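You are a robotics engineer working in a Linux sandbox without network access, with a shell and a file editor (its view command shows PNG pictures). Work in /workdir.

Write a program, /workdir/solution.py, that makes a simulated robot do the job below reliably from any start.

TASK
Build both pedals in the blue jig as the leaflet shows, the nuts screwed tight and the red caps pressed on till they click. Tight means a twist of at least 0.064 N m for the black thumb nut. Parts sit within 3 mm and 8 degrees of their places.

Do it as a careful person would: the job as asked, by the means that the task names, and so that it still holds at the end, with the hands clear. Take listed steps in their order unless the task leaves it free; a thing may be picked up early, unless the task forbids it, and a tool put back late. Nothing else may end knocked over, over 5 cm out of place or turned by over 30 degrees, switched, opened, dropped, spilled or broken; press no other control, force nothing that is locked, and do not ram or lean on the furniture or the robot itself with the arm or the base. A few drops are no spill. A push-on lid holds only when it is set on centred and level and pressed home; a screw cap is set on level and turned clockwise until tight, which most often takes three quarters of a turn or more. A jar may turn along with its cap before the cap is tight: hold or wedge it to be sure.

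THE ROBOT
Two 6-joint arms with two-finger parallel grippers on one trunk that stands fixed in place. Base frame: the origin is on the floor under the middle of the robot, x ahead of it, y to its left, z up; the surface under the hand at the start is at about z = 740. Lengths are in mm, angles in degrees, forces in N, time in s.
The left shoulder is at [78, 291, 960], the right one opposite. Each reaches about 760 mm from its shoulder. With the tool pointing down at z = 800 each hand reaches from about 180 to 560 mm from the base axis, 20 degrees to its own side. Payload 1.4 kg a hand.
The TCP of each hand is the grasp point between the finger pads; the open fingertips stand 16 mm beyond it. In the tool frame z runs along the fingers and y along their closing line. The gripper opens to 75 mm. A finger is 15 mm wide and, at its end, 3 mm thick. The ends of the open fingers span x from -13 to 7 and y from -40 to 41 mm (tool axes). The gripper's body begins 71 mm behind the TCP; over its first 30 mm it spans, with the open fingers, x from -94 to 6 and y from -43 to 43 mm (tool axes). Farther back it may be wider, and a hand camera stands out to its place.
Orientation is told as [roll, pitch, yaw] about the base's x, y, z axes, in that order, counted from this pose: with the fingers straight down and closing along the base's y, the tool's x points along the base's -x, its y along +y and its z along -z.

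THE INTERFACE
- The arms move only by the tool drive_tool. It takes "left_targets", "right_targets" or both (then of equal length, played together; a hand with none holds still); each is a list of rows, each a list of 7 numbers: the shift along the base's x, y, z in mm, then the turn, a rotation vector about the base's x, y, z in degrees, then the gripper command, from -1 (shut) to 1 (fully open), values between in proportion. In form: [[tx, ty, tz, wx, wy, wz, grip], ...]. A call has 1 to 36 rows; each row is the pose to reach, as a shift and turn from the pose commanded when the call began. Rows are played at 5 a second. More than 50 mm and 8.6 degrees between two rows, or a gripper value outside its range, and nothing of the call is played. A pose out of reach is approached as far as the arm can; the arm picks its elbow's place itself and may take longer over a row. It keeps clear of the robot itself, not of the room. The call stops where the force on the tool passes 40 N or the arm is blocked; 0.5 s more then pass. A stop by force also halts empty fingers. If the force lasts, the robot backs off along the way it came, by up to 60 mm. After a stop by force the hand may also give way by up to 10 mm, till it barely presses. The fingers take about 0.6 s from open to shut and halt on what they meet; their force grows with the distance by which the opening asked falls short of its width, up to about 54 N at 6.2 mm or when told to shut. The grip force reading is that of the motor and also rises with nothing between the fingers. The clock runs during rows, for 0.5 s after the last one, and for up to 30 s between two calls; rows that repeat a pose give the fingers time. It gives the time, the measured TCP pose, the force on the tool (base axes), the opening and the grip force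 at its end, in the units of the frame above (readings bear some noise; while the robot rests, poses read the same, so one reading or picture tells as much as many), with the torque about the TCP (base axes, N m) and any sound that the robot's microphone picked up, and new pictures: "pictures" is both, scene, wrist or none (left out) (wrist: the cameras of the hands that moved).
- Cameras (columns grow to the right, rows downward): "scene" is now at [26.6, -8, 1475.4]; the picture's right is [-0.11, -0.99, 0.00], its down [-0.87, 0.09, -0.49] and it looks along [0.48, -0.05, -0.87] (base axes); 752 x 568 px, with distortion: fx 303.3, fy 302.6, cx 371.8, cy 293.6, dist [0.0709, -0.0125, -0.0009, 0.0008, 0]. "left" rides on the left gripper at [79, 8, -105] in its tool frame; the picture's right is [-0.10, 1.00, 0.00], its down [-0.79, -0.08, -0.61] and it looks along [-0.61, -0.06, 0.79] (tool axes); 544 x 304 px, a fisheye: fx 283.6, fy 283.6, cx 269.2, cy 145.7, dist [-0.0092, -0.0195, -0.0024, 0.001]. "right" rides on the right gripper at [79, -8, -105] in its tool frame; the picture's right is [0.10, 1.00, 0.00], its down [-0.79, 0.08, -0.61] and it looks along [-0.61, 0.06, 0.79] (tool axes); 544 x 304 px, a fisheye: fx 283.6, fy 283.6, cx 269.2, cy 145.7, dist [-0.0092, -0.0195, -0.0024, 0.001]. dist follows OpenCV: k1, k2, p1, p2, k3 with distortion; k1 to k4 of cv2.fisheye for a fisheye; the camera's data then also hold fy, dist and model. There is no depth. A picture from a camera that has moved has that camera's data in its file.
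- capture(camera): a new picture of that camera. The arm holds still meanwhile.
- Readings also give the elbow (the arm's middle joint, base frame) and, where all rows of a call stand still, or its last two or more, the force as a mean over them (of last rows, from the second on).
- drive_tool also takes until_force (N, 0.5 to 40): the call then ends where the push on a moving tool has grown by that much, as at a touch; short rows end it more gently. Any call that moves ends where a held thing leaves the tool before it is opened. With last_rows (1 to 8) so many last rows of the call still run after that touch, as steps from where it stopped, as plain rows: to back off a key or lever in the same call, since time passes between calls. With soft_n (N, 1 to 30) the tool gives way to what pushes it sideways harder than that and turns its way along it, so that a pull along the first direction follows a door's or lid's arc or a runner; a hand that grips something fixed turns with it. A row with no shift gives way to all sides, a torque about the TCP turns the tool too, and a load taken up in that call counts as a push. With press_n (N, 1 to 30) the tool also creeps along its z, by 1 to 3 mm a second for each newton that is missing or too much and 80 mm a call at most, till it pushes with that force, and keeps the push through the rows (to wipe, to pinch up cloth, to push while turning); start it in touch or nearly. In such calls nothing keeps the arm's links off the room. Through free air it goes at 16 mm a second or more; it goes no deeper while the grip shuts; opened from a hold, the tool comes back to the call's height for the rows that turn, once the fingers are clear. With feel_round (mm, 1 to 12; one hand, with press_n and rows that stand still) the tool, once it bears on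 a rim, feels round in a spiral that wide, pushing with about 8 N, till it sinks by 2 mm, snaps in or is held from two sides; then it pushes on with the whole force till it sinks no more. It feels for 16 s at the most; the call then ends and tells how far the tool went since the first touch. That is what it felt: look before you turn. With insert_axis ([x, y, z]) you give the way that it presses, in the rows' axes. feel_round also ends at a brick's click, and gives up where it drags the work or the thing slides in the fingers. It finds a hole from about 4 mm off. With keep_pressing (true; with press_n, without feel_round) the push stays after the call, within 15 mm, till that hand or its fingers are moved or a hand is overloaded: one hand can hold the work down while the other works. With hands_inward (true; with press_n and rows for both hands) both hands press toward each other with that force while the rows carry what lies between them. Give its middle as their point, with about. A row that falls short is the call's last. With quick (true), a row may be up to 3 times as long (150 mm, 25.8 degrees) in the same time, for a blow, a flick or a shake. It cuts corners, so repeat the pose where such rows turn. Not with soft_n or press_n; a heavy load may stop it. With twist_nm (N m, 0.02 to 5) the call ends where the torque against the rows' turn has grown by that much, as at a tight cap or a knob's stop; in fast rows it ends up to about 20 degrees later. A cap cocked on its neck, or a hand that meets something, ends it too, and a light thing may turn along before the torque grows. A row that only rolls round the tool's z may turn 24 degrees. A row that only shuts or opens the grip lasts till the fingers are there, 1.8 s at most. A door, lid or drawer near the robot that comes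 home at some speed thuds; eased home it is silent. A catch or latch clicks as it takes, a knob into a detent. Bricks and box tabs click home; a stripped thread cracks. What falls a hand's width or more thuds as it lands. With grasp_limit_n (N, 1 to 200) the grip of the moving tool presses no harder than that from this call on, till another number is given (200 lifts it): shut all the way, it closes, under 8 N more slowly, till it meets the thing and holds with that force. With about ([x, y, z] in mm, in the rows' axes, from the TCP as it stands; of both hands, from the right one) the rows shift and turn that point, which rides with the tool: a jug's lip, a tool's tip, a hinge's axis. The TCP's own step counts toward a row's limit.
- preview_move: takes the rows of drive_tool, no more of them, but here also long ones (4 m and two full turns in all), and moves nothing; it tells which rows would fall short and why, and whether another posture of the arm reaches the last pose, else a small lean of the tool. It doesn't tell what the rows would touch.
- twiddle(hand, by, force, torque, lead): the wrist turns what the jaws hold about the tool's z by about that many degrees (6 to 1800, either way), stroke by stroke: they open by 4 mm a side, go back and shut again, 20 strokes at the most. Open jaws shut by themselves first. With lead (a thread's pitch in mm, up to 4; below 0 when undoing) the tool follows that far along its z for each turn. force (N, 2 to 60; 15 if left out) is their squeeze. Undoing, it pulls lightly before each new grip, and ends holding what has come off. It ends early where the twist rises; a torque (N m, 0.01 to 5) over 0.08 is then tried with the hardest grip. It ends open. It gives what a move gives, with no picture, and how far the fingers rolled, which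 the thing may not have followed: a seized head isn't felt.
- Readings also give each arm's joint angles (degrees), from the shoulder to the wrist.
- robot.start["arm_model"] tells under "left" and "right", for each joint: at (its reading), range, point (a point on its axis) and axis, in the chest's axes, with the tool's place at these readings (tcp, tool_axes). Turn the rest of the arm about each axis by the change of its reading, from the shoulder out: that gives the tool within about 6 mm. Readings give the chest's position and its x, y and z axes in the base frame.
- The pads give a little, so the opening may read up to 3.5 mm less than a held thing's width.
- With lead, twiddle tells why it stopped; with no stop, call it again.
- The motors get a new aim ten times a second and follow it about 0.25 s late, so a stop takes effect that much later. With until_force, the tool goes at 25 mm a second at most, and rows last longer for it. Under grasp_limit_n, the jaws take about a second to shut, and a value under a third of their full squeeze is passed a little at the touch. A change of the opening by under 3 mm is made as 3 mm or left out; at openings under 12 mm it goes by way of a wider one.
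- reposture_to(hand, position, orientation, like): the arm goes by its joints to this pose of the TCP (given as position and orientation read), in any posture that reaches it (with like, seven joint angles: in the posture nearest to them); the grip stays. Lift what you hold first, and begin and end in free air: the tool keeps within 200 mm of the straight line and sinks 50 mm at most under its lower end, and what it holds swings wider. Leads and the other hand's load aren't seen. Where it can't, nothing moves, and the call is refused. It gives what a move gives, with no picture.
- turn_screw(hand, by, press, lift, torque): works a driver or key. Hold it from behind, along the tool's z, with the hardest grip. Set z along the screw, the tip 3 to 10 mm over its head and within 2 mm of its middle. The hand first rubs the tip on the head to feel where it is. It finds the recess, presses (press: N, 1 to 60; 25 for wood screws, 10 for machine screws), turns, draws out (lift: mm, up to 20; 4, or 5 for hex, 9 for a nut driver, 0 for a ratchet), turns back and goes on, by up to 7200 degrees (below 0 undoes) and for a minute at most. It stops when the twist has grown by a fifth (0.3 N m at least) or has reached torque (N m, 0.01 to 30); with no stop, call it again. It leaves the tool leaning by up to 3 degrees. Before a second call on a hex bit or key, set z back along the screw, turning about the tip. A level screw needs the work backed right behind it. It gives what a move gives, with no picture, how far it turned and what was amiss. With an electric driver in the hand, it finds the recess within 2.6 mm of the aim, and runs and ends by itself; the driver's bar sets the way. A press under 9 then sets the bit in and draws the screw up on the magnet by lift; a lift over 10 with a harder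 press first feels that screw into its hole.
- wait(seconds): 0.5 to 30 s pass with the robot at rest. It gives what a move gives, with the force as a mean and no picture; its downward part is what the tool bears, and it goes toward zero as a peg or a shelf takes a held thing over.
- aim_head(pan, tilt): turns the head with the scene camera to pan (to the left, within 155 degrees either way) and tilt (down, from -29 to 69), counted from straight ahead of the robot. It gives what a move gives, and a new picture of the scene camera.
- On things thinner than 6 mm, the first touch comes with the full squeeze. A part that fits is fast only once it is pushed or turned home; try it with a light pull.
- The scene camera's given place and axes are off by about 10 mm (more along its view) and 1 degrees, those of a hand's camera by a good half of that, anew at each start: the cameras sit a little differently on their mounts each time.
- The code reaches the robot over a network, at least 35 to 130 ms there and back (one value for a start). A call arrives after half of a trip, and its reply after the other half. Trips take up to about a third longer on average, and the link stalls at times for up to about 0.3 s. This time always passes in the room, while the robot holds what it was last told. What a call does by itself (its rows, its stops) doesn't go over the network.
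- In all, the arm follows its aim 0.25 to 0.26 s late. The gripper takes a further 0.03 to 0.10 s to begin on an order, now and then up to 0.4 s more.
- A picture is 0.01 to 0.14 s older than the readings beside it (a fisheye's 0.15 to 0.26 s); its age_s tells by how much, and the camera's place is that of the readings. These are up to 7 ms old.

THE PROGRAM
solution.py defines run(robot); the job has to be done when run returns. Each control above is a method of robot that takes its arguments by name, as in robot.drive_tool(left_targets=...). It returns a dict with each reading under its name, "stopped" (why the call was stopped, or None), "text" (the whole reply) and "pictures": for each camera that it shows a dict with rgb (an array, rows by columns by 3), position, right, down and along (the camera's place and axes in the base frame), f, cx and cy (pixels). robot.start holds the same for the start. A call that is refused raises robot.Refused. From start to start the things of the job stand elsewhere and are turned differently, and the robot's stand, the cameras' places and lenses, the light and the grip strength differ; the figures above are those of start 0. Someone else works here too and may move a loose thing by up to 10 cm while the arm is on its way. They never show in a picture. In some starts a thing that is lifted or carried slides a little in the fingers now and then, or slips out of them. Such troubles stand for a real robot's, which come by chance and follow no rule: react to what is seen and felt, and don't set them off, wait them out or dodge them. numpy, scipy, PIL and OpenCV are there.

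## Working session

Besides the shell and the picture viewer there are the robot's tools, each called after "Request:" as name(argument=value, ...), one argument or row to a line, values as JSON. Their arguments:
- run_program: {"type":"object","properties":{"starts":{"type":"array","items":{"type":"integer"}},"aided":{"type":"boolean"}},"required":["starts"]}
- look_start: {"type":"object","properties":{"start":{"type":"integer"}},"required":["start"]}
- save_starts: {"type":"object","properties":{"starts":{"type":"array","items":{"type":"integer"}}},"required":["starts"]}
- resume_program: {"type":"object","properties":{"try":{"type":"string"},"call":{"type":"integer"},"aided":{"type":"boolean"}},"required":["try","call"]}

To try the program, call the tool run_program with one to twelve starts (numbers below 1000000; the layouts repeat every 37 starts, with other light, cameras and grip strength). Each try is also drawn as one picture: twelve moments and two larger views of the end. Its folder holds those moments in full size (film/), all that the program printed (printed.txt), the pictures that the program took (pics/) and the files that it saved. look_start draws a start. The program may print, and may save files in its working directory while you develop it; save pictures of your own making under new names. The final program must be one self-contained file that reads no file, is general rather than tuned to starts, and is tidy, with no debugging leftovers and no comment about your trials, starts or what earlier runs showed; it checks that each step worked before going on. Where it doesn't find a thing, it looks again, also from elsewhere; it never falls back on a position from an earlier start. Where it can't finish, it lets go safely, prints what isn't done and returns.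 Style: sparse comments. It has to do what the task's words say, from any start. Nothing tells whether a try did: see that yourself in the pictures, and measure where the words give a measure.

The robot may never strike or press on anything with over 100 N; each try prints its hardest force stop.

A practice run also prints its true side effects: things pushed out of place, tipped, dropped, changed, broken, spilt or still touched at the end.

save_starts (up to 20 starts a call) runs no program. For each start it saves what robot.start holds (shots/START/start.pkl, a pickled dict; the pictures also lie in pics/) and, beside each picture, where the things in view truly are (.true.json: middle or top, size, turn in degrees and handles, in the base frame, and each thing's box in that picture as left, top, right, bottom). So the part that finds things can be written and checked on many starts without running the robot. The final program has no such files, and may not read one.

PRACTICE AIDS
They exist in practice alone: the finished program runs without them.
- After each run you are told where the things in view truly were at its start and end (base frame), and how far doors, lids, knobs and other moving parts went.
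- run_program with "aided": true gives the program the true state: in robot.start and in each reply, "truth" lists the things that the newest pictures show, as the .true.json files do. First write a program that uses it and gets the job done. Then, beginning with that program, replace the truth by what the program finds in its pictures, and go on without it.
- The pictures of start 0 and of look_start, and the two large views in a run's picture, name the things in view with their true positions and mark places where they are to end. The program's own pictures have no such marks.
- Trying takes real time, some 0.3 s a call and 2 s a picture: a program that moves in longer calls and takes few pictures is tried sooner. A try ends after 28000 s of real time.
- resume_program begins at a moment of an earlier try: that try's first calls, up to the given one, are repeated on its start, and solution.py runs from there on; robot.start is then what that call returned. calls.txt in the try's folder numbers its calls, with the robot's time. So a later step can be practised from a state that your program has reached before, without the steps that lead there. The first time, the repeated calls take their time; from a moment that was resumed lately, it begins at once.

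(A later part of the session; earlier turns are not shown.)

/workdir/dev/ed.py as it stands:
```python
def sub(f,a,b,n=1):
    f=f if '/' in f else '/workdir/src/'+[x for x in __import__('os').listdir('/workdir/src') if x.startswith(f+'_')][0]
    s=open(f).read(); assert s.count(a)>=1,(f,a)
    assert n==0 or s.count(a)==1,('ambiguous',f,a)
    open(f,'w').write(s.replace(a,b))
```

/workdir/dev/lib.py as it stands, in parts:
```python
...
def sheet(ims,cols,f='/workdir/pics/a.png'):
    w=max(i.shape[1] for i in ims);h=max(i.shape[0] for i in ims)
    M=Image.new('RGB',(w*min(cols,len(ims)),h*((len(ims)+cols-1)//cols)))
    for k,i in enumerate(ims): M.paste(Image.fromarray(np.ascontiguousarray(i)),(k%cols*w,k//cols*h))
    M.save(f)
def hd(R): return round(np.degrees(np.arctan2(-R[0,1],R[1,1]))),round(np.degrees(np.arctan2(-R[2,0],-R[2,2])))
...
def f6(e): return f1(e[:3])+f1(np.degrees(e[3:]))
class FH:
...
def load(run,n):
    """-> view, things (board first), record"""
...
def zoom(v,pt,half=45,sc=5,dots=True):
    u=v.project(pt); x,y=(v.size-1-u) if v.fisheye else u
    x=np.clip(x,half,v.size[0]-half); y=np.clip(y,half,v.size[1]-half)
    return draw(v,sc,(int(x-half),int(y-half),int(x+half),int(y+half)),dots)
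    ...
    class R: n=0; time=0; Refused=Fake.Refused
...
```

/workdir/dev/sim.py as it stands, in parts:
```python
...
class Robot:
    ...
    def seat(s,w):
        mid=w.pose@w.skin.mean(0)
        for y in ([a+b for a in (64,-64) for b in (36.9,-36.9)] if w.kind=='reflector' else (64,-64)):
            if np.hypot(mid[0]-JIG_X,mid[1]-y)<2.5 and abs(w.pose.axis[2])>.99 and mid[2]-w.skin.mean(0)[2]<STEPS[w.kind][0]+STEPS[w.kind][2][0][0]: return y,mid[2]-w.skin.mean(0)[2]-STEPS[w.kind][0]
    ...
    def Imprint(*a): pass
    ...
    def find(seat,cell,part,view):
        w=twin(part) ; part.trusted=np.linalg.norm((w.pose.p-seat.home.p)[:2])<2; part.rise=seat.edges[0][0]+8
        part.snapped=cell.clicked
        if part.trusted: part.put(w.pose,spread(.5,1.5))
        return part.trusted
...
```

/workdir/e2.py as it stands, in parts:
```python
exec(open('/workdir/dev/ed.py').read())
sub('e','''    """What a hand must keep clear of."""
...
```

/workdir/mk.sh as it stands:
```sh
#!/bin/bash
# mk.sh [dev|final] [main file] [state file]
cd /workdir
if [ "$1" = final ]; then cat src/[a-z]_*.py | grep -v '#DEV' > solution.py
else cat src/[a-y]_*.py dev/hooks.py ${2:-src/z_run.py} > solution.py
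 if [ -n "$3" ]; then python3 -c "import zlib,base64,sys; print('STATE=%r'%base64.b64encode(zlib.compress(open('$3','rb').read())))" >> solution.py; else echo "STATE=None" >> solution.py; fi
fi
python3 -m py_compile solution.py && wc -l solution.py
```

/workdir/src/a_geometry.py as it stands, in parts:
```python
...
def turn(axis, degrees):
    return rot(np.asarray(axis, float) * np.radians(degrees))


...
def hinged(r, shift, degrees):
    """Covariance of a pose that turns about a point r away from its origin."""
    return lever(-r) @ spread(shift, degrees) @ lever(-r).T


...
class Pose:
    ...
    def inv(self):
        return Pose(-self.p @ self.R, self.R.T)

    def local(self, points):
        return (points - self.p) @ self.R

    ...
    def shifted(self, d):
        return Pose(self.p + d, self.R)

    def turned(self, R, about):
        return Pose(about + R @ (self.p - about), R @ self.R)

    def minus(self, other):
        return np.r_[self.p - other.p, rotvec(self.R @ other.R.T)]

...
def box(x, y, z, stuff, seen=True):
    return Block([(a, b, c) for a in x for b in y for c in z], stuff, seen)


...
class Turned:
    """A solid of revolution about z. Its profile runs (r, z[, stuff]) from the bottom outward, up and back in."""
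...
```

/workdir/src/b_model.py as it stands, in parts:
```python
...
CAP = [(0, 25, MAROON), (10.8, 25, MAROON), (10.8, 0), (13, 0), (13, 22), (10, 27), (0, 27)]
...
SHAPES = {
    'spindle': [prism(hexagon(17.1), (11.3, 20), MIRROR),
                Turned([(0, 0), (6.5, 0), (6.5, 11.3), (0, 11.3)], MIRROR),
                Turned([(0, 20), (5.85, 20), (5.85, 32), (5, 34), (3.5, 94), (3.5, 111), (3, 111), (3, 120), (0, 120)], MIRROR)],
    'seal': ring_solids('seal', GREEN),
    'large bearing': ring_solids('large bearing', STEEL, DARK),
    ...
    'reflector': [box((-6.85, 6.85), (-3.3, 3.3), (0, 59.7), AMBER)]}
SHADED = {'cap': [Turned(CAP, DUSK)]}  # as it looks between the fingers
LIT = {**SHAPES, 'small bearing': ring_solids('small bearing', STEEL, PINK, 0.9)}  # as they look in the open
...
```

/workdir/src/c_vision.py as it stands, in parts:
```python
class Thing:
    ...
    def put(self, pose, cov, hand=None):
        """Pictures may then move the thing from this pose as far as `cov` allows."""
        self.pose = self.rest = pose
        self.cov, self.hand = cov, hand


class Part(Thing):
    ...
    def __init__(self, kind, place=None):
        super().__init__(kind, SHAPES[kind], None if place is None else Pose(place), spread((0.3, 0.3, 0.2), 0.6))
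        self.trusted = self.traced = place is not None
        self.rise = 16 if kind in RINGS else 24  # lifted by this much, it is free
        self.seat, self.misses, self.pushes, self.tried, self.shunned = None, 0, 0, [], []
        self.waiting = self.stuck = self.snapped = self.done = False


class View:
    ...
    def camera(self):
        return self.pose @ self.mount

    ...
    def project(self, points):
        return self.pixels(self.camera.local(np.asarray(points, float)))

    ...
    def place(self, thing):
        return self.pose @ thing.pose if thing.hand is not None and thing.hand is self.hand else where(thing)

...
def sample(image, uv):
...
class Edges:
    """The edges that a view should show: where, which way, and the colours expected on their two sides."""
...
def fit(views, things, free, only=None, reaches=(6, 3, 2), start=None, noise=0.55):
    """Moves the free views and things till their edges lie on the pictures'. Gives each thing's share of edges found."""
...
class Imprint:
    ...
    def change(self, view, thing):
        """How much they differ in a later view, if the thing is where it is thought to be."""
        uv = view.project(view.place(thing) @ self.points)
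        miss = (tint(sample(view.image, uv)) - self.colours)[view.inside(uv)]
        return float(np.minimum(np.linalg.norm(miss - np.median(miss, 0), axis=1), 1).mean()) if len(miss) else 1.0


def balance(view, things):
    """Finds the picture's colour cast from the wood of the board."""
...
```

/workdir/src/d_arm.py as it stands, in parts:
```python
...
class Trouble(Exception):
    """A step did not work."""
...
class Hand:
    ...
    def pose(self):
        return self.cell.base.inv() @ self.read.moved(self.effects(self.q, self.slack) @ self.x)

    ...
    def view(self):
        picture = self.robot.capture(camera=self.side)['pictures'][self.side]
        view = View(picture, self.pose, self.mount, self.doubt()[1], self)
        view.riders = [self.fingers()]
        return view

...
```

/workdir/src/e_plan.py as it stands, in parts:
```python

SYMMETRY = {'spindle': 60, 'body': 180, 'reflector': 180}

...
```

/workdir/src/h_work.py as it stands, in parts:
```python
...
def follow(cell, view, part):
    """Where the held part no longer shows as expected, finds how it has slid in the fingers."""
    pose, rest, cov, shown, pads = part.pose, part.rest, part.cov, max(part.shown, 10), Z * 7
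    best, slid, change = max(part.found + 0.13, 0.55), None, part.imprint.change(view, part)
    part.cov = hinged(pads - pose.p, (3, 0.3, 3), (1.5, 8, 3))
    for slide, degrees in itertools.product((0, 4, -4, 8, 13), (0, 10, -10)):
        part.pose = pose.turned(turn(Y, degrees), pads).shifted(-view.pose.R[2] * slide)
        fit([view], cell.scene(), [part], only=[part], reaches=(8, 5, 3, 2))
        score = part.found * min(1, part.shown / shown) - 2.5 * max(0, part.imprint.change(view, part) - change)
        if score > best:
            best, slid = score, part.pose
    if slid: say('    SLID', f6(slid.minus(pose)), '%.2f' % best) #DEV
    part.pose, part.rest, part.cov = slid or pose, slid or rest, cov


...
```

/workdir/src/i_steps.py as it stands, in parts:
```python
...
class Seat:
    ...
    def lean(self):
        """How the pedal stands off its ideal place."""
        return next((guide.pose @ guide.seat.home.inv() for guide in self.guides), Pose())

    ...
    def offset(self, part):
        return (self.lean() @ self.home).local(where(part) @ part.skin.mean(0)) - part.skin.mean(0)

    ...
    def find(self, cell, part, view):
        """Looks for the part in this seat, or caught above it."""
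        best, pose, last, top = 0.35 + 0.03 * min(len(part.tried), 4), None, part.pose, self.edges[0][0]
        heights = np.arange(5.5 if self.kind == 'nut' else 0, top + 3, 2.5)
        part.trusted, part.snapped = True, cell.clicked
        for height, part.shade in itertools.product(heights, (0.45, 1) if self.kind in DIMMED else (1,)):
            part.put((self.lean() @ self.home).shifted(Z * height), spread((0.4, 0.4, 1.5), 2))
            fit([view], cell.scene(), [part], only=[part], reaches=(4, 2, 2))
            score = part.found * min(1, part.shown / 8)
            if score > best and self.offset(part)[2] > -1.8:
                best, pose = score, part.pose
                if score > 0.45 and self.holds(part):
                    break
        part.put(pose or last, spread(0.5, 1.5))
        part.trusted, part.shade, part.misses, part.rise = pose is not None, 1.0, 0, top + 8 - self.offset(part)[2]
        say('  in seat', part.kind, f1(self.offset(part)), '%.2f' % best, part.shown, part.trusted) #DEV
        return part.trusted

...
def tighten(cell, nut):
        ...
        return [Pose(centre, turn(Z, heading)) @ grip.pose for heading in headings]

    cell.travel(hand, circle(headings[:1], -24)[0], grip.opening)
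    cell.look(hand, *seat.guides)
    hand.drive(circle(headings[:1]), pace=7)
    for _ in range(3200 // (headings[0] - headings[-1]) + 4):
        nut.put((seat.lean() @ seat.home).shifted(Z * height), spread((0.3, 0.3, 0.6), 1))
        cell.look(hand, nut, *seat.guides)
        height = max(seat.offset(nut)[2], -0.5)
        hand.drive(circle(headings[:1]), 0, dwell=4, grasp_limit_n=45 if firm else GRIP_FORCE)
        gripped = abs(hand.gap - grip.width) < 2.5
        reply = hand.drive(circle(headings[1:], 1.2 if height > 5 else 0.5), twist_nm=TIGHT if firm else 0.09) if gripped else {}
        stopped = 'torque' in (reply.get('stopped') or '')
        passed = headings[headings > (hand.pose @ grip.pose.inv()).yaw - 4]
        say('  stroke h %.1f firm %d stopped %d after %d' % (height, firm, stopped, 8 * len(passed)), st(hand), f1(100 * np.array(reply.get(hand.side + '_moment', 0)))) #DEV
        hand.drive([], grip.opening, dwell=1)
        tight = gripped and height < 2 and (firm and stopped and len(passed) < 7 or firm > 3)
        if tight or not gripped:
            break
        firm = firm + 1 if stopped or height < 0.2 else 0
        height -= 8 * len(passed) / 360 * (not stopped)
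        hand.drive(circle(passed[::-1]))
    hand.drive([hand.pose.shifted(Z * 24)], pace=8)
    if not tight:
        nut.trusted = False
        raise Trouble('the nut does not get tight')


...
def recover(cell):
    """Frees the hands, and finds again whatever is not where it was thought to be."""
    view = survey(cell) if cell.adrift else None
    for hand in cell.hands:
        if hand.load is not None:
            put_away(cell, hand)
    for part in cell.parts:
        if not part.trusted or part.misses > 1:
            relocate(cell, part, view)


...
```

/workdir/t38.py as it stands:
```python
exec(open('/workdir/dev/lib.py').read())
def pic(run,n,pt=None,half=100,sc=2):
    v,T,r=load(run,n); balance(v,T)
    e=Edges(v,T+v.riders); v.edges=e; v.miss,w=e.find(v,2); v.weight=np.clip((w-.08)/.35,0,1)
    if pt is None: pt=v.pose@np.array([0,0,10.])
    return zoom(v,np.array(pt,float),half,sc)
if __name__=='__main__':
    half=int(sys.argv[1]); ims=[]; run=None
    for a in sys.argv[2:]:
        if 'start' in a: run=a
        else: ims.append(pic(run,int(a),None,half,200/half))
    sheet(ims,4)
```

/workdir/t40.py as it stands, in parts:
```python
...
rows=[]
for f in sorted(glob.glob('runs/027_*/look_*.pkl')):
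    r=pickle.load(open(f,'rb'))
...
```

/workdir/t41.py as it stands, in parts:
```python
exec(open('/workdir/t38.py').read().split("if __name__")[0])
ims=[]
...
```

```bash
cd /workdir; export OMP_NUM_THREADS=1; grep -h -B1 SLID runs/02[57]*/log.txt | grep -A1 reflector | cut -c1-170; cat > t47.py <<'E'
exec(open('/workdir/t38.py').read().split("if __name__")[0])
ims=[]
for run in sorted(os.path.basename(d) for d in glob.glob('runs/027_start*')):
    last=-9; k=0
    for f in sorted(glob.glob('runs/'+run+'/look_*.pkl')):
        r=pickle.load(open(f,'rb'))
        if not any(p[0]=='reflector' and p[3] for p in r['parts']): continue
        if r['n']-last>1: k=0
        last=r['n']; k+=1
        if k!=2: continue
        v,T,r=load(run,r['n']); t=[t for t in T if t.hand is not None][0]
        P=v.place(t); eye=P.local(v.camera.p)
        side=np.array([0,np.sign(eye[1])*3.3,0]) if abs(eye[1])>abs(eye[0]) else np.array([np.sign(eye[0])*6.85,0,0])
        pts=P@np.array([(0,0,59.7),side+Z*55,side+Z*45,side+Z*25])
        c=sample(v.image,v.project(pts)).round().astype(int)
        print(run[4:],r['n'],hd(v.pose.R),'eye z %.0f'%(eye[2]-59.7),*map(tuple,c.tolist()),[ '%d %.2f'%(s,f) for (kk,d,s,f),p in zip(r['stats'],r['parts']) if p[3]])
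        balance(v,T); e=Edges(v,T+v.riders,only=[t]); v.edges=e; v.miss,w=e.find(v,2); v.weight=np.clip((w-.08)/.35,0,1)
        ims.append(zoom(v,P@(Z*40),70,2))
sheet(ims[:20],5)
E
python3 t47.py
```

```text
  #220 c691 l 763 0.91 e[0.2 0.2 -0.3][-0.0 -0.1 0.1] | reflector 45 0.46 d[0.1 0.3 -0.0][-0.7 -0.0 -0.3]
    SLID [0.1 0.2 -6.6][0.1 -0.9 0.1] 0.62
--
  #222 c696 l 806 0.90 e[0.1 0.0 -0.7][0.1 -0.0 0.0] | reflector 44 0.68 d[0.0 0.2 -0.0][-0.5 -0.0 -0.8] | body 226 0.62 d[0.4 0.4 0.0][-1.3 0.8 -0.3]
    SLID [-1.9 -0.3 4.9][0.5 -3.6 0.5] 0.82
--
  #283 c878 l 962 0.76 e[0.4 0.4 -0.1][-0.0 0.0 -0.0] | reflector 56 0.71 d[-0.6 -0.2 0.6][0.8 -1.0 0.9]
    SLID [1.7 -0.0 4.0][0.7 -3.8 0.7] 0.85
--
  #264 c851 l 829 0.89 e[-0.2 0.1 -0.8][0.0 0.1 0.0] | reflector 38 0.63 d[0.7 -0.1 -0.4][-0.1 0.7 -0.2]
    SLID [-0.5 -0.8 16.2][0.5 -10.0 -0.7] 0.78
start113 276 (0, 44) eye z 18 (160, 148, 128) (17, 4, 0) (101, 41, 1) (130, 56, 1) ['56 0.85']
start113 284 (2, 40) eye z 37 (24, 7, 0) (85, 34, 2) (119, 53, 2) (138, 59, 0) ['60 0.83']
start113 292 (2, 35) eye z 41 (84, 73, 62) (57, 22, 1) (125, 56, 6) (152, 73, 19) ['57 0.78']
start113 300 (2, 31) eye z 51 (66, 58, 48) (102, 44, 9) (135, 63, 15) (162, 83, 25) ['58 0.86']
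start119 209 (1, 16) eye z 84 (29, 25, 19) (120, 61, 17) (132, 63, 11) (148, 76, 18) ['59 0.83']
start119 217 (0, 21) eye z 75 (44, 36, 30) (63, 30, 10) (121, 59, 18) (143, 74, 20) ['47 0.87']
start119 226 (1, 32) eye z 52 (71, 64, 55) (70, 29, 1) (125, 58, 7) (149, 78, 25) ['55 0.81']
start119 240 (1, 31) eye z 56 (60, 54, 45) (92, 37, 1) (116, 49, 3) (137, 69, 21) ['58 0.87']
start122 199 (-2, 30) eye z 56 (61, 52, 43) (52, 21, 1) (131, 57, 3) (161, 79, 20) ['54 0.88']
start122 205 (-3, 36) eye z 45 (76, 67, 56) (45, 17, 3) (107, 46, 8) (126, 59, 12) ['55 0.84']
start122 213 (3, 31) eye z 58 (66, 52, 42) (70, 27, 1) (130, 53, 5) (156, 75, 23) ['53 0.89']
start122 220 (2, 20) eye z 78 (45, 36, 29) (76, 34, 10) (142, 66, 21) (159, 75, 22) ['54 0.89']
start130 298 (1, 30) eye z 59 (61, 55, 49) (97, 43, 3) (142, 68, 6) (159, 85, 23) ['55 0.87']
start130 306 (0, 39) eye z 37 (68, 64, 58) (29, 9, 0) (95, 42, 2) (111, 51, 4) ['56 0.85']
start130 312 (2, 29) eye z 54 (69, 61, 51) (68, 30, 3) (138, 63, 2) (154, 77, 19) ['56 0.89']
start130 321 (2, 24) eye z 62 (56, 46, 40) (113, 47, 3) (151, 70, 13) (167, 87, 27) ['40 0.76']
start133 199 (1, 30) eye z 59 (51, 44, 38) (53, 24, 7) (125, 58, 11) (145, 71, 16) ['59 0.80']
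start133 207 (1, 40) eye z 36 (76, 67, 60) (28, 8, 0) (99, 40, 1) (116, 52, 8) ['55 0.86']
start133 212 (1, 46) eye z 14 (153, 136, 121) (37, 12, 1) (124, 51, 2) (143, 60, 3) ['38 0.81']
start133 217 (0, 36) eye z 38 (108, 93, 81) (66, 26, 2) (139, 60, 6) (162, 76, 18) ['47 0.76']
start136 247 (0, 35) eye z 43 (84, 77, 67) (48, 18, 0) (118, 49, 1) (141, 69, 16) ['56 0.84']
start136 254 (0, 44) eye z 19 (152, 142, 125) (12, 3, 0) (94, 39, 0) (130, 56, 2) ['52 0.82']
start136 260 (1, 36) eye z 38 (66, 61, 52) (31, 11, 1) (97, 41, 2) (117, 57, 12) ['54 0.89']
start136 265 (-1, 21) eye z 84 (121, 55, 2) (138, 64, 4) (142, 67, 7) (156, 79, 17) ['73 0.66']
start136 272 (1, 31) eye z 49 (55, 51, 43) (38, 15, 2) (104, 46, 5) (131, 67, 18) ['51 0.87']
start144 198 (-1, 30) eye z 55 (62, 53, 46) (26, 9, 3) (105, 46, 5) (148, 76, 21) ['52 0.84']
start144 204 (-1, 35) eye z 46 (71, 64, 54) (37, 12, 1) (110, 46, 2) (135, 63, 12) ['53 0.82']
start144 209 (0, 47) eye z 12 (28, 14, 7) (59, 21, 0) (101, 38, 0) (119, 46, 2) ['59 0.66']
start144 222 (0, 37) eye z 42 (98, 82, 65) (71, 27, 1) (126, 51, 4) (146, 67, 15) ['57 0.81']
```

View /workdir/pics/a.png

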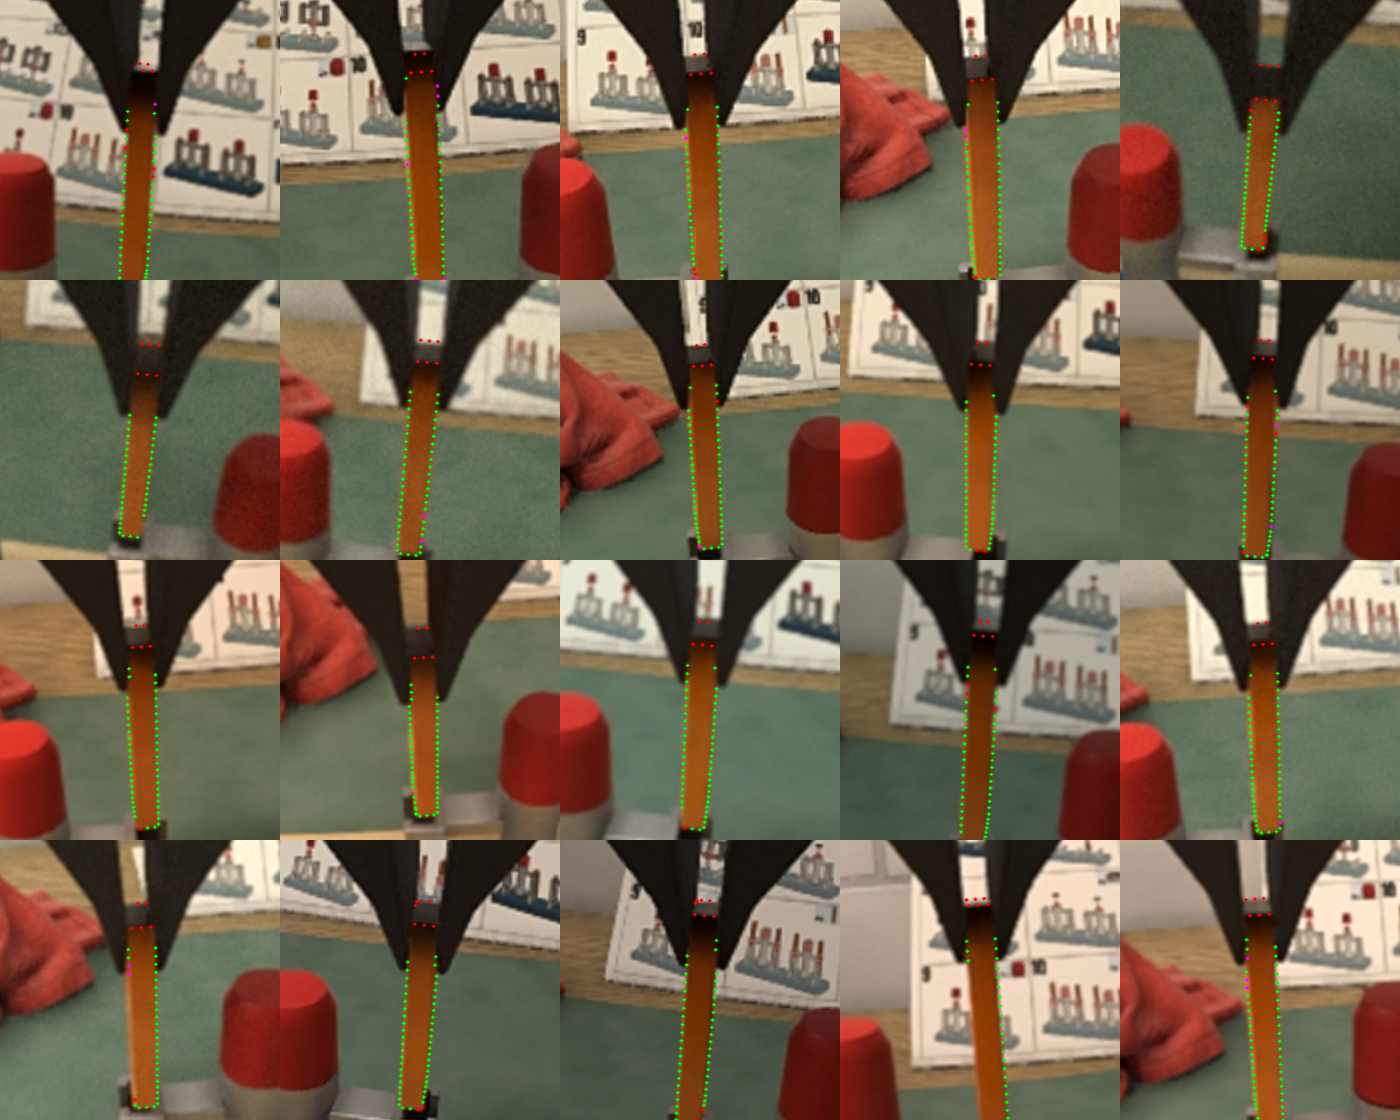

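```bash
cd /workdir; export OMP_NUM_THREADS=1; cat > t48.py <<'E'
exec(open('/workdir/t38.py').read().split("if __name__")[0])
V={'old':SHAPES['reflector'],'slab':SHAPES['reflector']+[box((-6.85,6.85),(-3.3,3.3),(59.6,59.75),BLACK,False)]}
out={k:[] for k in V}
for run in sorted(os.path.basename(d) for d in glob.glob('runs/027_start*')):
    for f in sorted(glob.glob('runs/'+run+'/look_*.pkl')):
        r=pickle.load(open(f,'rb'))
        if not any(p[0]=='reflector' and p[3] and p[5] for p in r['parts']): continue
        v,T,r=load(run,r['n']); t=[t for t in T if t.hand is not None][0]; balance(v,T); p0=t.pose
        for k,S in V.items():
            t.solids=S; t.pose=p0; fit([v],T,[t],only=[t],reaches=(3,2),start=[p0]); a=t.found; d=t.pose.minus(p0)
            t.pose=p0.shifted(-v.pose.R[2]*6); fit([v],T,[t],only=[t],reaches=(3,2)); 
            out[k].append((a,t.found,-d[:3]@v.pose.R[2]))
for k,o in out.items():
    o=np.array(o); print(k,len(o),np.percentile(o[:,0],[2,10,50]),np.percentile(o[:,0]-o[:,1],[2,10,50]),o[:,2].mean(),o[:,2].std())
E
python3 t48.py
```

```text
old 122 [0.58 0.68 0.82] [-0.05 -0.03  0.05] -0.05593756748617339 0.10746423955452689
slab 122 [0.64 0.71 0.87] [-0.04  0.    0.09] -0.2225428194013126 0.41171099894649044
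```

```bash
cd /workdir; for s in 113 119 122 133 136 144; do grep -E "^  stroke|^tighten|in seat nut" runs/027_start$s/log.txt | awk '/in seat/{printf "\nseat %s :", $6} /stroke/{printf " %s%s", $3, ($7==1?"*":"")}'; done; echo
```

```text
seat 5.9] : 5.9 5.8 5.5 5.2 4.9 4.6 4.4 4.2 3.8 3.6 3.3 3.1 2.9 2.7 2.3 2.1 1.5 1.7 1.3 0.8 0.4 0.5* 0.3*
seat 5.6] : 6.2 5.8 5.4 5.0 4.7 4.4 3.9 3.7 3.3 2.9 2.6 2.5 2.0 1.7 1.3 0.7 0.6* 0.4*
seat 5.5] : 5.7 5.4 5.1 4.5 3.9 3.4 3.1 2.6 2.1 1.6 1.4 1.0 0.5* 0.4*
seat 5.7] : 6.2 5.9 5.3 5.0 4.6 4.3 4.1 3.7 3.3 2.9 2.6 2.3 1.9 1.6 1.1 0.7 0.3* 0.4*
seat 6.1] : 6.1 5.8 5.4 5.0 4.7 4.3 4.0 3.6 3.3 2.9 2.5 2.2 1.9 1.4 1.1 0.8 0.5* 0.4*
seat 5.9] : 5.9 5.6 5.2 4.9 4.5 4.1 3.6 3.3 3.0 2.6 2.2 1.8 1.4 1.1 0.6 0.3* 0.2*
seat 6.0] : 6.3 5.9 5.6 5.3 5.0 4.6 4.3 4.1 3.8 3.4 3.1 2.9 2.3 2.3 2.0 1.6 1.2 0.9 0.4* 0.5*
seat 5.8] : 6.0 5.8 5.4 5.1 4.8 4.6 4.3 4.1 3.7 3.5 3.1 2.9 2.6 2.3 2.0 1.7 1.5 1.2 0.8 0.6 0.3* 0.2*
seat 6.0] : 6.2 5.9 5.4 5.3 5.1 4.8 4.5 4.0 3.8 3.5 3.3 2.8 2.6 2.5 2.0 1.9 1.5 1.2 0.8 0.7 0.3* 0.1*
seat 5.6] : 6.1 5.7 5.4 5.0 4.7 4.3 4.0 3.7 3.4 3.1 2.6 2.3 2.0 1.8 1.3 0.9 0.6 0.1* 0.2*
seat 6.0] : 6.0 5.8 5.4 5.0 4.6 4.3 3.9 3.8 3.3 3.0 2.6 2.3 2.1 1.7 1.3 0.9 0.4 0.3* 0.2*
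seat 6.0] : 6.2 5.8 5.6 5.3 5.0 4.7 4.5 4.1 3.8 3.6 3.2 3.0 2.8 2.7 2.3 2.2 1.9 1.5 1.1 0.7 0.4* 0.4*
```

```bash
cd /workdir; export OMP_NUM_THREADS=1; cat > e3.py <<'E'
exec(open('/workdir/dev/ed.py').read())
sub('b',"""SHADED = {'cap': [Turned(CAP, DUSK)]}  # as it looks between the fingers""","""SHADED = {'cap': [Turned(CAP, DUSK)],  # as they look between the fingers
          'reflector': SHAPES['reflector'] + [box((-6.85, 6.85), (-3.3, 3.3), (59.6, 59.75), BLACK, False)]}""")
sub('c','self.waiting = self.stuck = self.snapped = self.done = False','self.waiting = self.stuck = self.snapped = self.threaded = self.done = False')
sub('h','''    for slide, degrees in itertools.product((0, 4, -4, 8, 13), (0, 10, -10)):
        part.pose = pose.turned(turn(Y, degrees), pads).shifted(-view.pose.R[2] * slide)
''','''    slides = [pose.turned(turn(Y, a), pads).shifted(-view.pose.R[2] * way) for way in (0, 4, -4, 8, 13) for a in (0, 10, -10)]
    for part.pose in slides + [pose @ Pose(R=turn(Z, a)) for a in (8, -8, 16, -16, 24, -24) if part.kind == 'body']:
''')
sub('h','''        if score > best:
            best, slid = score, part.pose''','''        if score > best and (part.pose @ part.skin)[:, 2].min() < 11:
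            best, slid = score, part.pose''')
sub('i',"heights = np.arange(5.5 if self.kind == 'nut' else 0, top + 3, 2.5)","heights = (5.5, 8) if self.kind == 'nut' else np.arange(0, top + 3, 2.5)")
sub('i','''        height = max(seat.offset(nut)[2], -0.5)
''','''        height = max(seat.offset(nut)[2], -0.5)
        nut.threaded |= height < 4.8 and nut.found > 0.3
''')
sub('i','''        nut.trusted = False
        raise Trouble('the nut does not get tight')''','''        nut.put((seat.lean() @ seat.home).shifted(Z * min(height, 6)), nut.cov)
        nut.trusted = nut.threaded
        raise Trouble('the nut does not get tight')''')
sub('i','''        if not part.trusted or part.misses > 1:
''','''        if not part.trusted or part.misses > 1 and not part.threaded:
''')
E
python3 e3.py; sed -i 's/    for part.pose in slides + \(.*\):$/    for guess in slides + \1:\n        part.pose = guess/' src/h_work.py; sed -n 17,36p src/h_work.py; grep -h -B1 "^  stroke" runs/027*/log.txt | grep -o "nut [0-9]* [0-9.]*" | awk '{print $3}' | sort -n | awk '{a[NR]=$1} END{print a[1],a[int(NR*.05)],a[int(NR*.25)],a[int(NR*.5)],NR}'; (time python3 dev/sim.py stub 11) 2>&1 | tail -12 | cut -c1-160
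```

```text
def follow(cell, view, part):
    """Where the held part no longer shows as expected, finds how it has slid in the fingers."""
    pose, rest, cov, shown, pads = part.pose, part.rest, part.cov, max(part.shown, 10), Z * 7
    best, slid, change = max(part.found + 0.13, 0.55), None, part.imprint.change(view, part)
    part.cov = hinged(pads - pose.p, (3, 0.3, 3), (1.5, 8, 3))
    slides = [pose.turned(turn(Y, a), pads).shifted(-view.pose.R[2] * way) for way in (0, 4, -4, 8, 13) for a in (0, 10, -10)]
    for guess in slides + [pose @ Pose(R=turn(Z, a)) for a in (8, -8, 16, -16, 24, -24) if part.kind == 'body']:
        part.pose = guess
        fit([view], cell.scene(), [part], only=[part], reaches=(8, 5, 3, 2))
        score = part.found * min(1, part.shown / shown) - 2.5 * max(0, part.imprint.change(view, part) - change)
        if score > best and (part.pose @ part.skin)[:, 2].min() < 11:
            best, slid = score, part.pose
    if slid: say('    SLID', f6(slid.minus(pose)), '%.2f' % best) #DEV
    part.pose, part.rest, part.cov = slid or pose, slid or rest, cov


def watch(cell, hand, *free, learn=True):
    """A look that also keeps track of what the hand holds."""
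    view = cell.look(hand, *free, learn=learn)
    if learn and hand.load is not None and hand.load.found < 0.75:
0.01 0.40 0.65 0.71 239
Both pedals are built.
stub 11  placed 20 of 20 sim t 1249 cpu 65 looks 187 {'WORLD coll': 96, 'set down': 3}

real	1m5.406s
user	1m5.278s
sys	0m0.108s
```

```bash
cd /workdir; export OMP_NUM_THREADS=1; cat t23.py | head -30; grep -A22 '^pick body .*l(-75,35)' runs/027_start113/log.txt | cut -c1-150
```

```text
import re,glob,sys,numpy as np
rows={};seat={}
for d in sorted(glob.glob('/workdir/runs/02[15-9]_*')+glob.glob('/workdir/runs/03*')):
    if len(sys.argv)>1 and not any(a in d for a in sys.argv[1:]): continue
    if not glob.glob(d+'/log.txt'): continue
    kind=None;held=False
    for l in open(d+'/log.txt'):
        m=re.match(r'pick ([a-z ]+) \[.*?\] (\w)\(.*?\)\((\S+),(\S+?)\)',l)
        if m: kind,tilt,held=m.group(1),int(m.group(4)),False
        if l.startswith('  shut'): held=True
        m=re.match(r'  #(\d+) .*?\| %s (\d+) (\S+)'%kind,l)
        if m and held is not None: rows.setdefault((kind,'held' if held else 'loose','flat' if tilt>=25 else 'steep'),[]).append((float(m.group(3)),int(m.group(2)),d[-11:].replace('_start','s').strip('/')+'#'+m.group(1)))
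        m=re.match(r'  in seat ([a-z ]+) \[.*?\] (\S+) (\d+) (\w+)',l)
        if m: held=None; seat.setdefault(m.group(1),[]).append(m.group(2)+('' if m.group(4)=='True' else '!'))
        if l.startswith('  down'): held=None
        if 'SLID' in l: print(d[-11:],kind,l.strip())
for k,v in sorted(rows.items()):
    v.sort(); f=np.array([x[0] for x in v]); print(k,len(v),np.percentile(f,[5,25,50,90]).round(2),'shown',int(np.median([x[1] for x in v])),[x[2] for x in v[:3]])
for k,v in seat.items(): print(k,*sorted(v))
pick body [53.2 -66.8 0.2] l(-75,35)(-45,35) g[0.0 71.0] d0 to[149.8 64.0] (c263 t527 r598)
  #94 c265 l 980 0.92 e[-0.2 -0.4 -0.3][-0.0 -0.0 0.0] | body 318 0.65 d[0.4 -1.0 -0.2][-0.5 -0.3 -0.4]
  #95 c267 l 1123 0.91 e[-0.0 0.2 0.1][0.0 -0.0 0.2] | body 421 0.57 d[-0.1 0.6 0.1][0.3 0.0 0.1]
    miss -1.8 -0.3 -2.4 [0.4 0.2 -0.1] gap 34.8 F[3.5 -1.8 0.4] lag[-1.6 0.9 -2.3]
  shut gap 25.5 F[2.6 0.1 0.6] lag[-1.1 -0.5 -1.4]
  #96 c270 l 1029 0.92 e[0.0 0.2 -1.0][-0.0 0.0 0.0] | body 404 0.22 d[0.3 -0.2 -0.2][-2.6 0.3 -4.1]
  #97 c274 l 903 0.93 e[-0.1 0.1 -0.4][-0.0 0.1 -0.0] | body 397 0.23 d[0.4 0.3 -0.5][-0.3 0.2 -0.1] | spindle 2 1.00 d[0.0 -0.0 0.0][-0.0 0.1 0.0]
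    miss -2.8 0.6 -4.0 [0.5 0.7 0.3] gap 25.5 F[4.3 -0.9 0.9] lag[-2.0 1.2 -3.9]
  #98 c276 l 868 0.92 e[0.1 -0.1 0.2][0.0 -0.0 0.1] | body 396 0.23 d[-0.1 0.0 0.0][-0.1 -0.3 -0.2] | spindle 2 1.00 d[-0.0 -0.0 -0.0][0.1 -0.1 0.0]
    miss -1.5 0.8 -1.3 [0.0 0.1 0.4] gap 25.5 F[1.8 -0.7 -0.4] lag[-1.3 1.0 -1.6]
  #99 c278 l 882 0.93 e[0.1 -0.1 0.0][-0.0 -0.0 -0.1] | body 396 0.22 d[0.1 -0.0 -0.1][0.1 0.0 0.1] | spindle 1 1.00 d[-0.0 -0.0 -0.0][0.0 -0.0 0.0]
    miss -1.2 0.4 -0.7 [-0.2 0.1 0.2] gap 25.5 F[-2.8 1.0 -1.8] lag[-1.0 0.8 -0.9]
  edge 96 at 86.8 [-1.4 0.4] gap 25.5 F[5.0 -1.8 -1.2] lag[-1.1 0.7 -3.2]
  edge 89 at 80.1 [-1.4 0.4] gap 25.5 F[3.5 -0.8 -0.1] lag[-1.1 0.9 -2.9]
  #100 c283 l 965 0.95 e[-0.0 0.8 0.1][-0.0 -0.0 0.2] | body 388 0.23 d[-0.1 0.0 0.1][0.0 0.1 0.1] | spindle 7 0.57 d[-0.0 0.0 -0.0][-0.2 -0.2 0.0]
    miss -0.1 0.4 0.8 [0.3 0.5 0.2] gap 25.5 F[-0.8 0.6 -0.3] lag[-0.6 0.2 0.6]
  #101 c285 l 968 0.95 e[0.2 0.3 1.1][-0.1 -0.2 -0.0] | body 397 0.24 d[-0.2 -0.3 0.3][0.4 0.1 0.2]
  edge 10 at 10.1 [2.2 -1.3] gap 25.5 F[2.7 -0.2 6.8] lag[1.4 -1.3 5.1]
  #102 c288 l 944 0.96 e[-0.3 0.5 -0.9][-0.0 0.1 0.1] | body 390 0.25 d[0.1 0.3 -0.1][-0.4 -0.0 -0.3] | spindle 4 0.50 d[0.0 -0.0 0.0][0.1 0.3 -0.0]
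    miss -1.7 -0.4 -2.9 [-0.2 0.2 0.3] gap 25.5 F[4.4 -1.0 -0.8] lag[-0.7 -0.2 -2.1]
  #103 c290 l 989 0.96 e[0.2 0.1 0.6][-0.0 -0.1 0.1] | body 397 0.23 d[0.7 -0.2 -0.5][0.3 0.5 0.2] | spindle 7 0.38 d[0.0 0.1 -0.0][-0.3 0.3 -0.0]
    miss 0.1 -0.8 0.7 [0.5 -0.0 -0.3] gap 25.5 F[-2.8 0.4 -1.8] lag[0.3 -0.2 -0.1]
  #104 c292 l 946 0.96 e[-0.6 -0.7 -0.6][0.0 0.1 -0.1] | body 394 0.24 d[-0.0 0.1 0.0][-0.2 -0.0 -0.2] | spindle 4 0.25 d[-0.0 -0.0 0.0][0.1 -0.0 0.0]
```

```bash
cd /workdir; export OMP_NUM_THREADS=1; cat > t49.py <<'E'
exec(open('/workdir/t38.py').read().split("if __name__")[0])
v0,T0,r=load('027_start113',95); b0=[t for t in T0 if t.free][0]; imp=Imprint(v0,T0,b0)
v,T,r=load('027_start113',96); balance(v,T); b=[t for t in T if t.hand is not None][0]; pose=b.pose
print('change',imp.change(v,b)); b.cov=hinged(Z*7-pose.p,(3,.3,3),(1.5,8,3)); ims=[pic('027_start113',95,None,130,1.5),pic('027_start113',96,None,130,1.5)]
for a in (0,8,-8,16,-16,24,-24,32,-32):
    b.pose=pose@Pose(R=turn(Z,a)); fit([v],T,[b],only=[b],reaches=(8,5,3,2))
    print(a,'%.2f'%b.found,b.shown,'%.2f'%imp.change(v,b),f6((pose.inv()@b.pose).minus(Pose())))
    if b.found>.5 and len(ims)<3: ims.append(zoom(v,v.pose@(Z*10),130,1.5))
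sheet(ims,3)
E
python3 t49.py
```

```text
change 0.37134213109757563
0 0.22 406 0.37 [-0.7 0.8 -0.1][0.3 0.3 0.0]
8 0.31 324 0.27 [-1.0 1.5 -0.0][0.9 0.5 14.3]
-8 0.16 415 0.38 [0.7 -1.9 0.1][-1.2 -0.5 -7.1]
16 0.53 297 0.24 [0.2 -0.5 0.1][-0.2 0.0 17.5]
-16 0.16 454 0.38 [0.9 -2.3 0.5][-0.6 -0.1 -10.3]
24 0.32 283 0.29 [-1.8 3.3 -1.2][-0.3 -0.3 21.6]
-24 0.16 428 0.40 [-0.3 0.5 -0.1][0.3 0.2 -17.0]
32 0.28 273 0.28 [0.2 -1.0 -0.0][-0.7 0.0 29.6]
-32 0.14 406 0.46 [-3.0 0.0 -0.7][-1.6 0.6 -29.6]
```

View /workdir/pics/a.png

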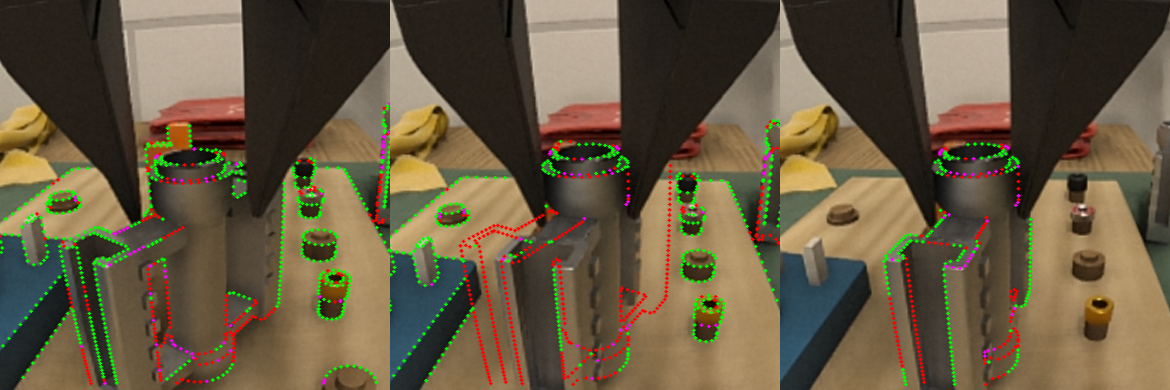

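```bash
cd /workdir; export OMP_NUM_THREADS=1; cat > e4.py <<'E'
exec(open('/workdir/dev/ed.py').read())
sub('h',"part.cov, max(part.shown, 10), Z * 7","part.cov, np.clip(part.shown, 10, 150), Z * 7")
sub('h',"max(part.found + 0.13, 0.55), None","max(part.found + 0.13, 0.55 if shown < 150 else 0.45), None")
E
python3 e4.py; (python3 dev/sim.py stub 3 slide > /tmp/s1.txt 2>&1 &); (time python3 dev/sim.py render 3) 2>&1 | tail -8 | cut -c1-160; tail -4 /tmp/s1.txt | cut -c1-160
```

```text
Both pedals are built.
render 3  placed 20 of 20 sim t 1193 cpu 142 looks 173 {'set down': 1}

real	2m22.782s
user	2m21.807s
sys	0m0.303s
Trying again: the left hand cannot line up
Both pedals are built.
stub 3 slide placed 20 of 20 sim t 1244 cpu 50 looks 184 {'TROUBLE': 1, 'WORLD coll': 102, 'set down': 2}
```

```bash
cd /workdir; ./mk.sh dev; cp -r src bak/src_r029
```

```text
2380 solution.py
```

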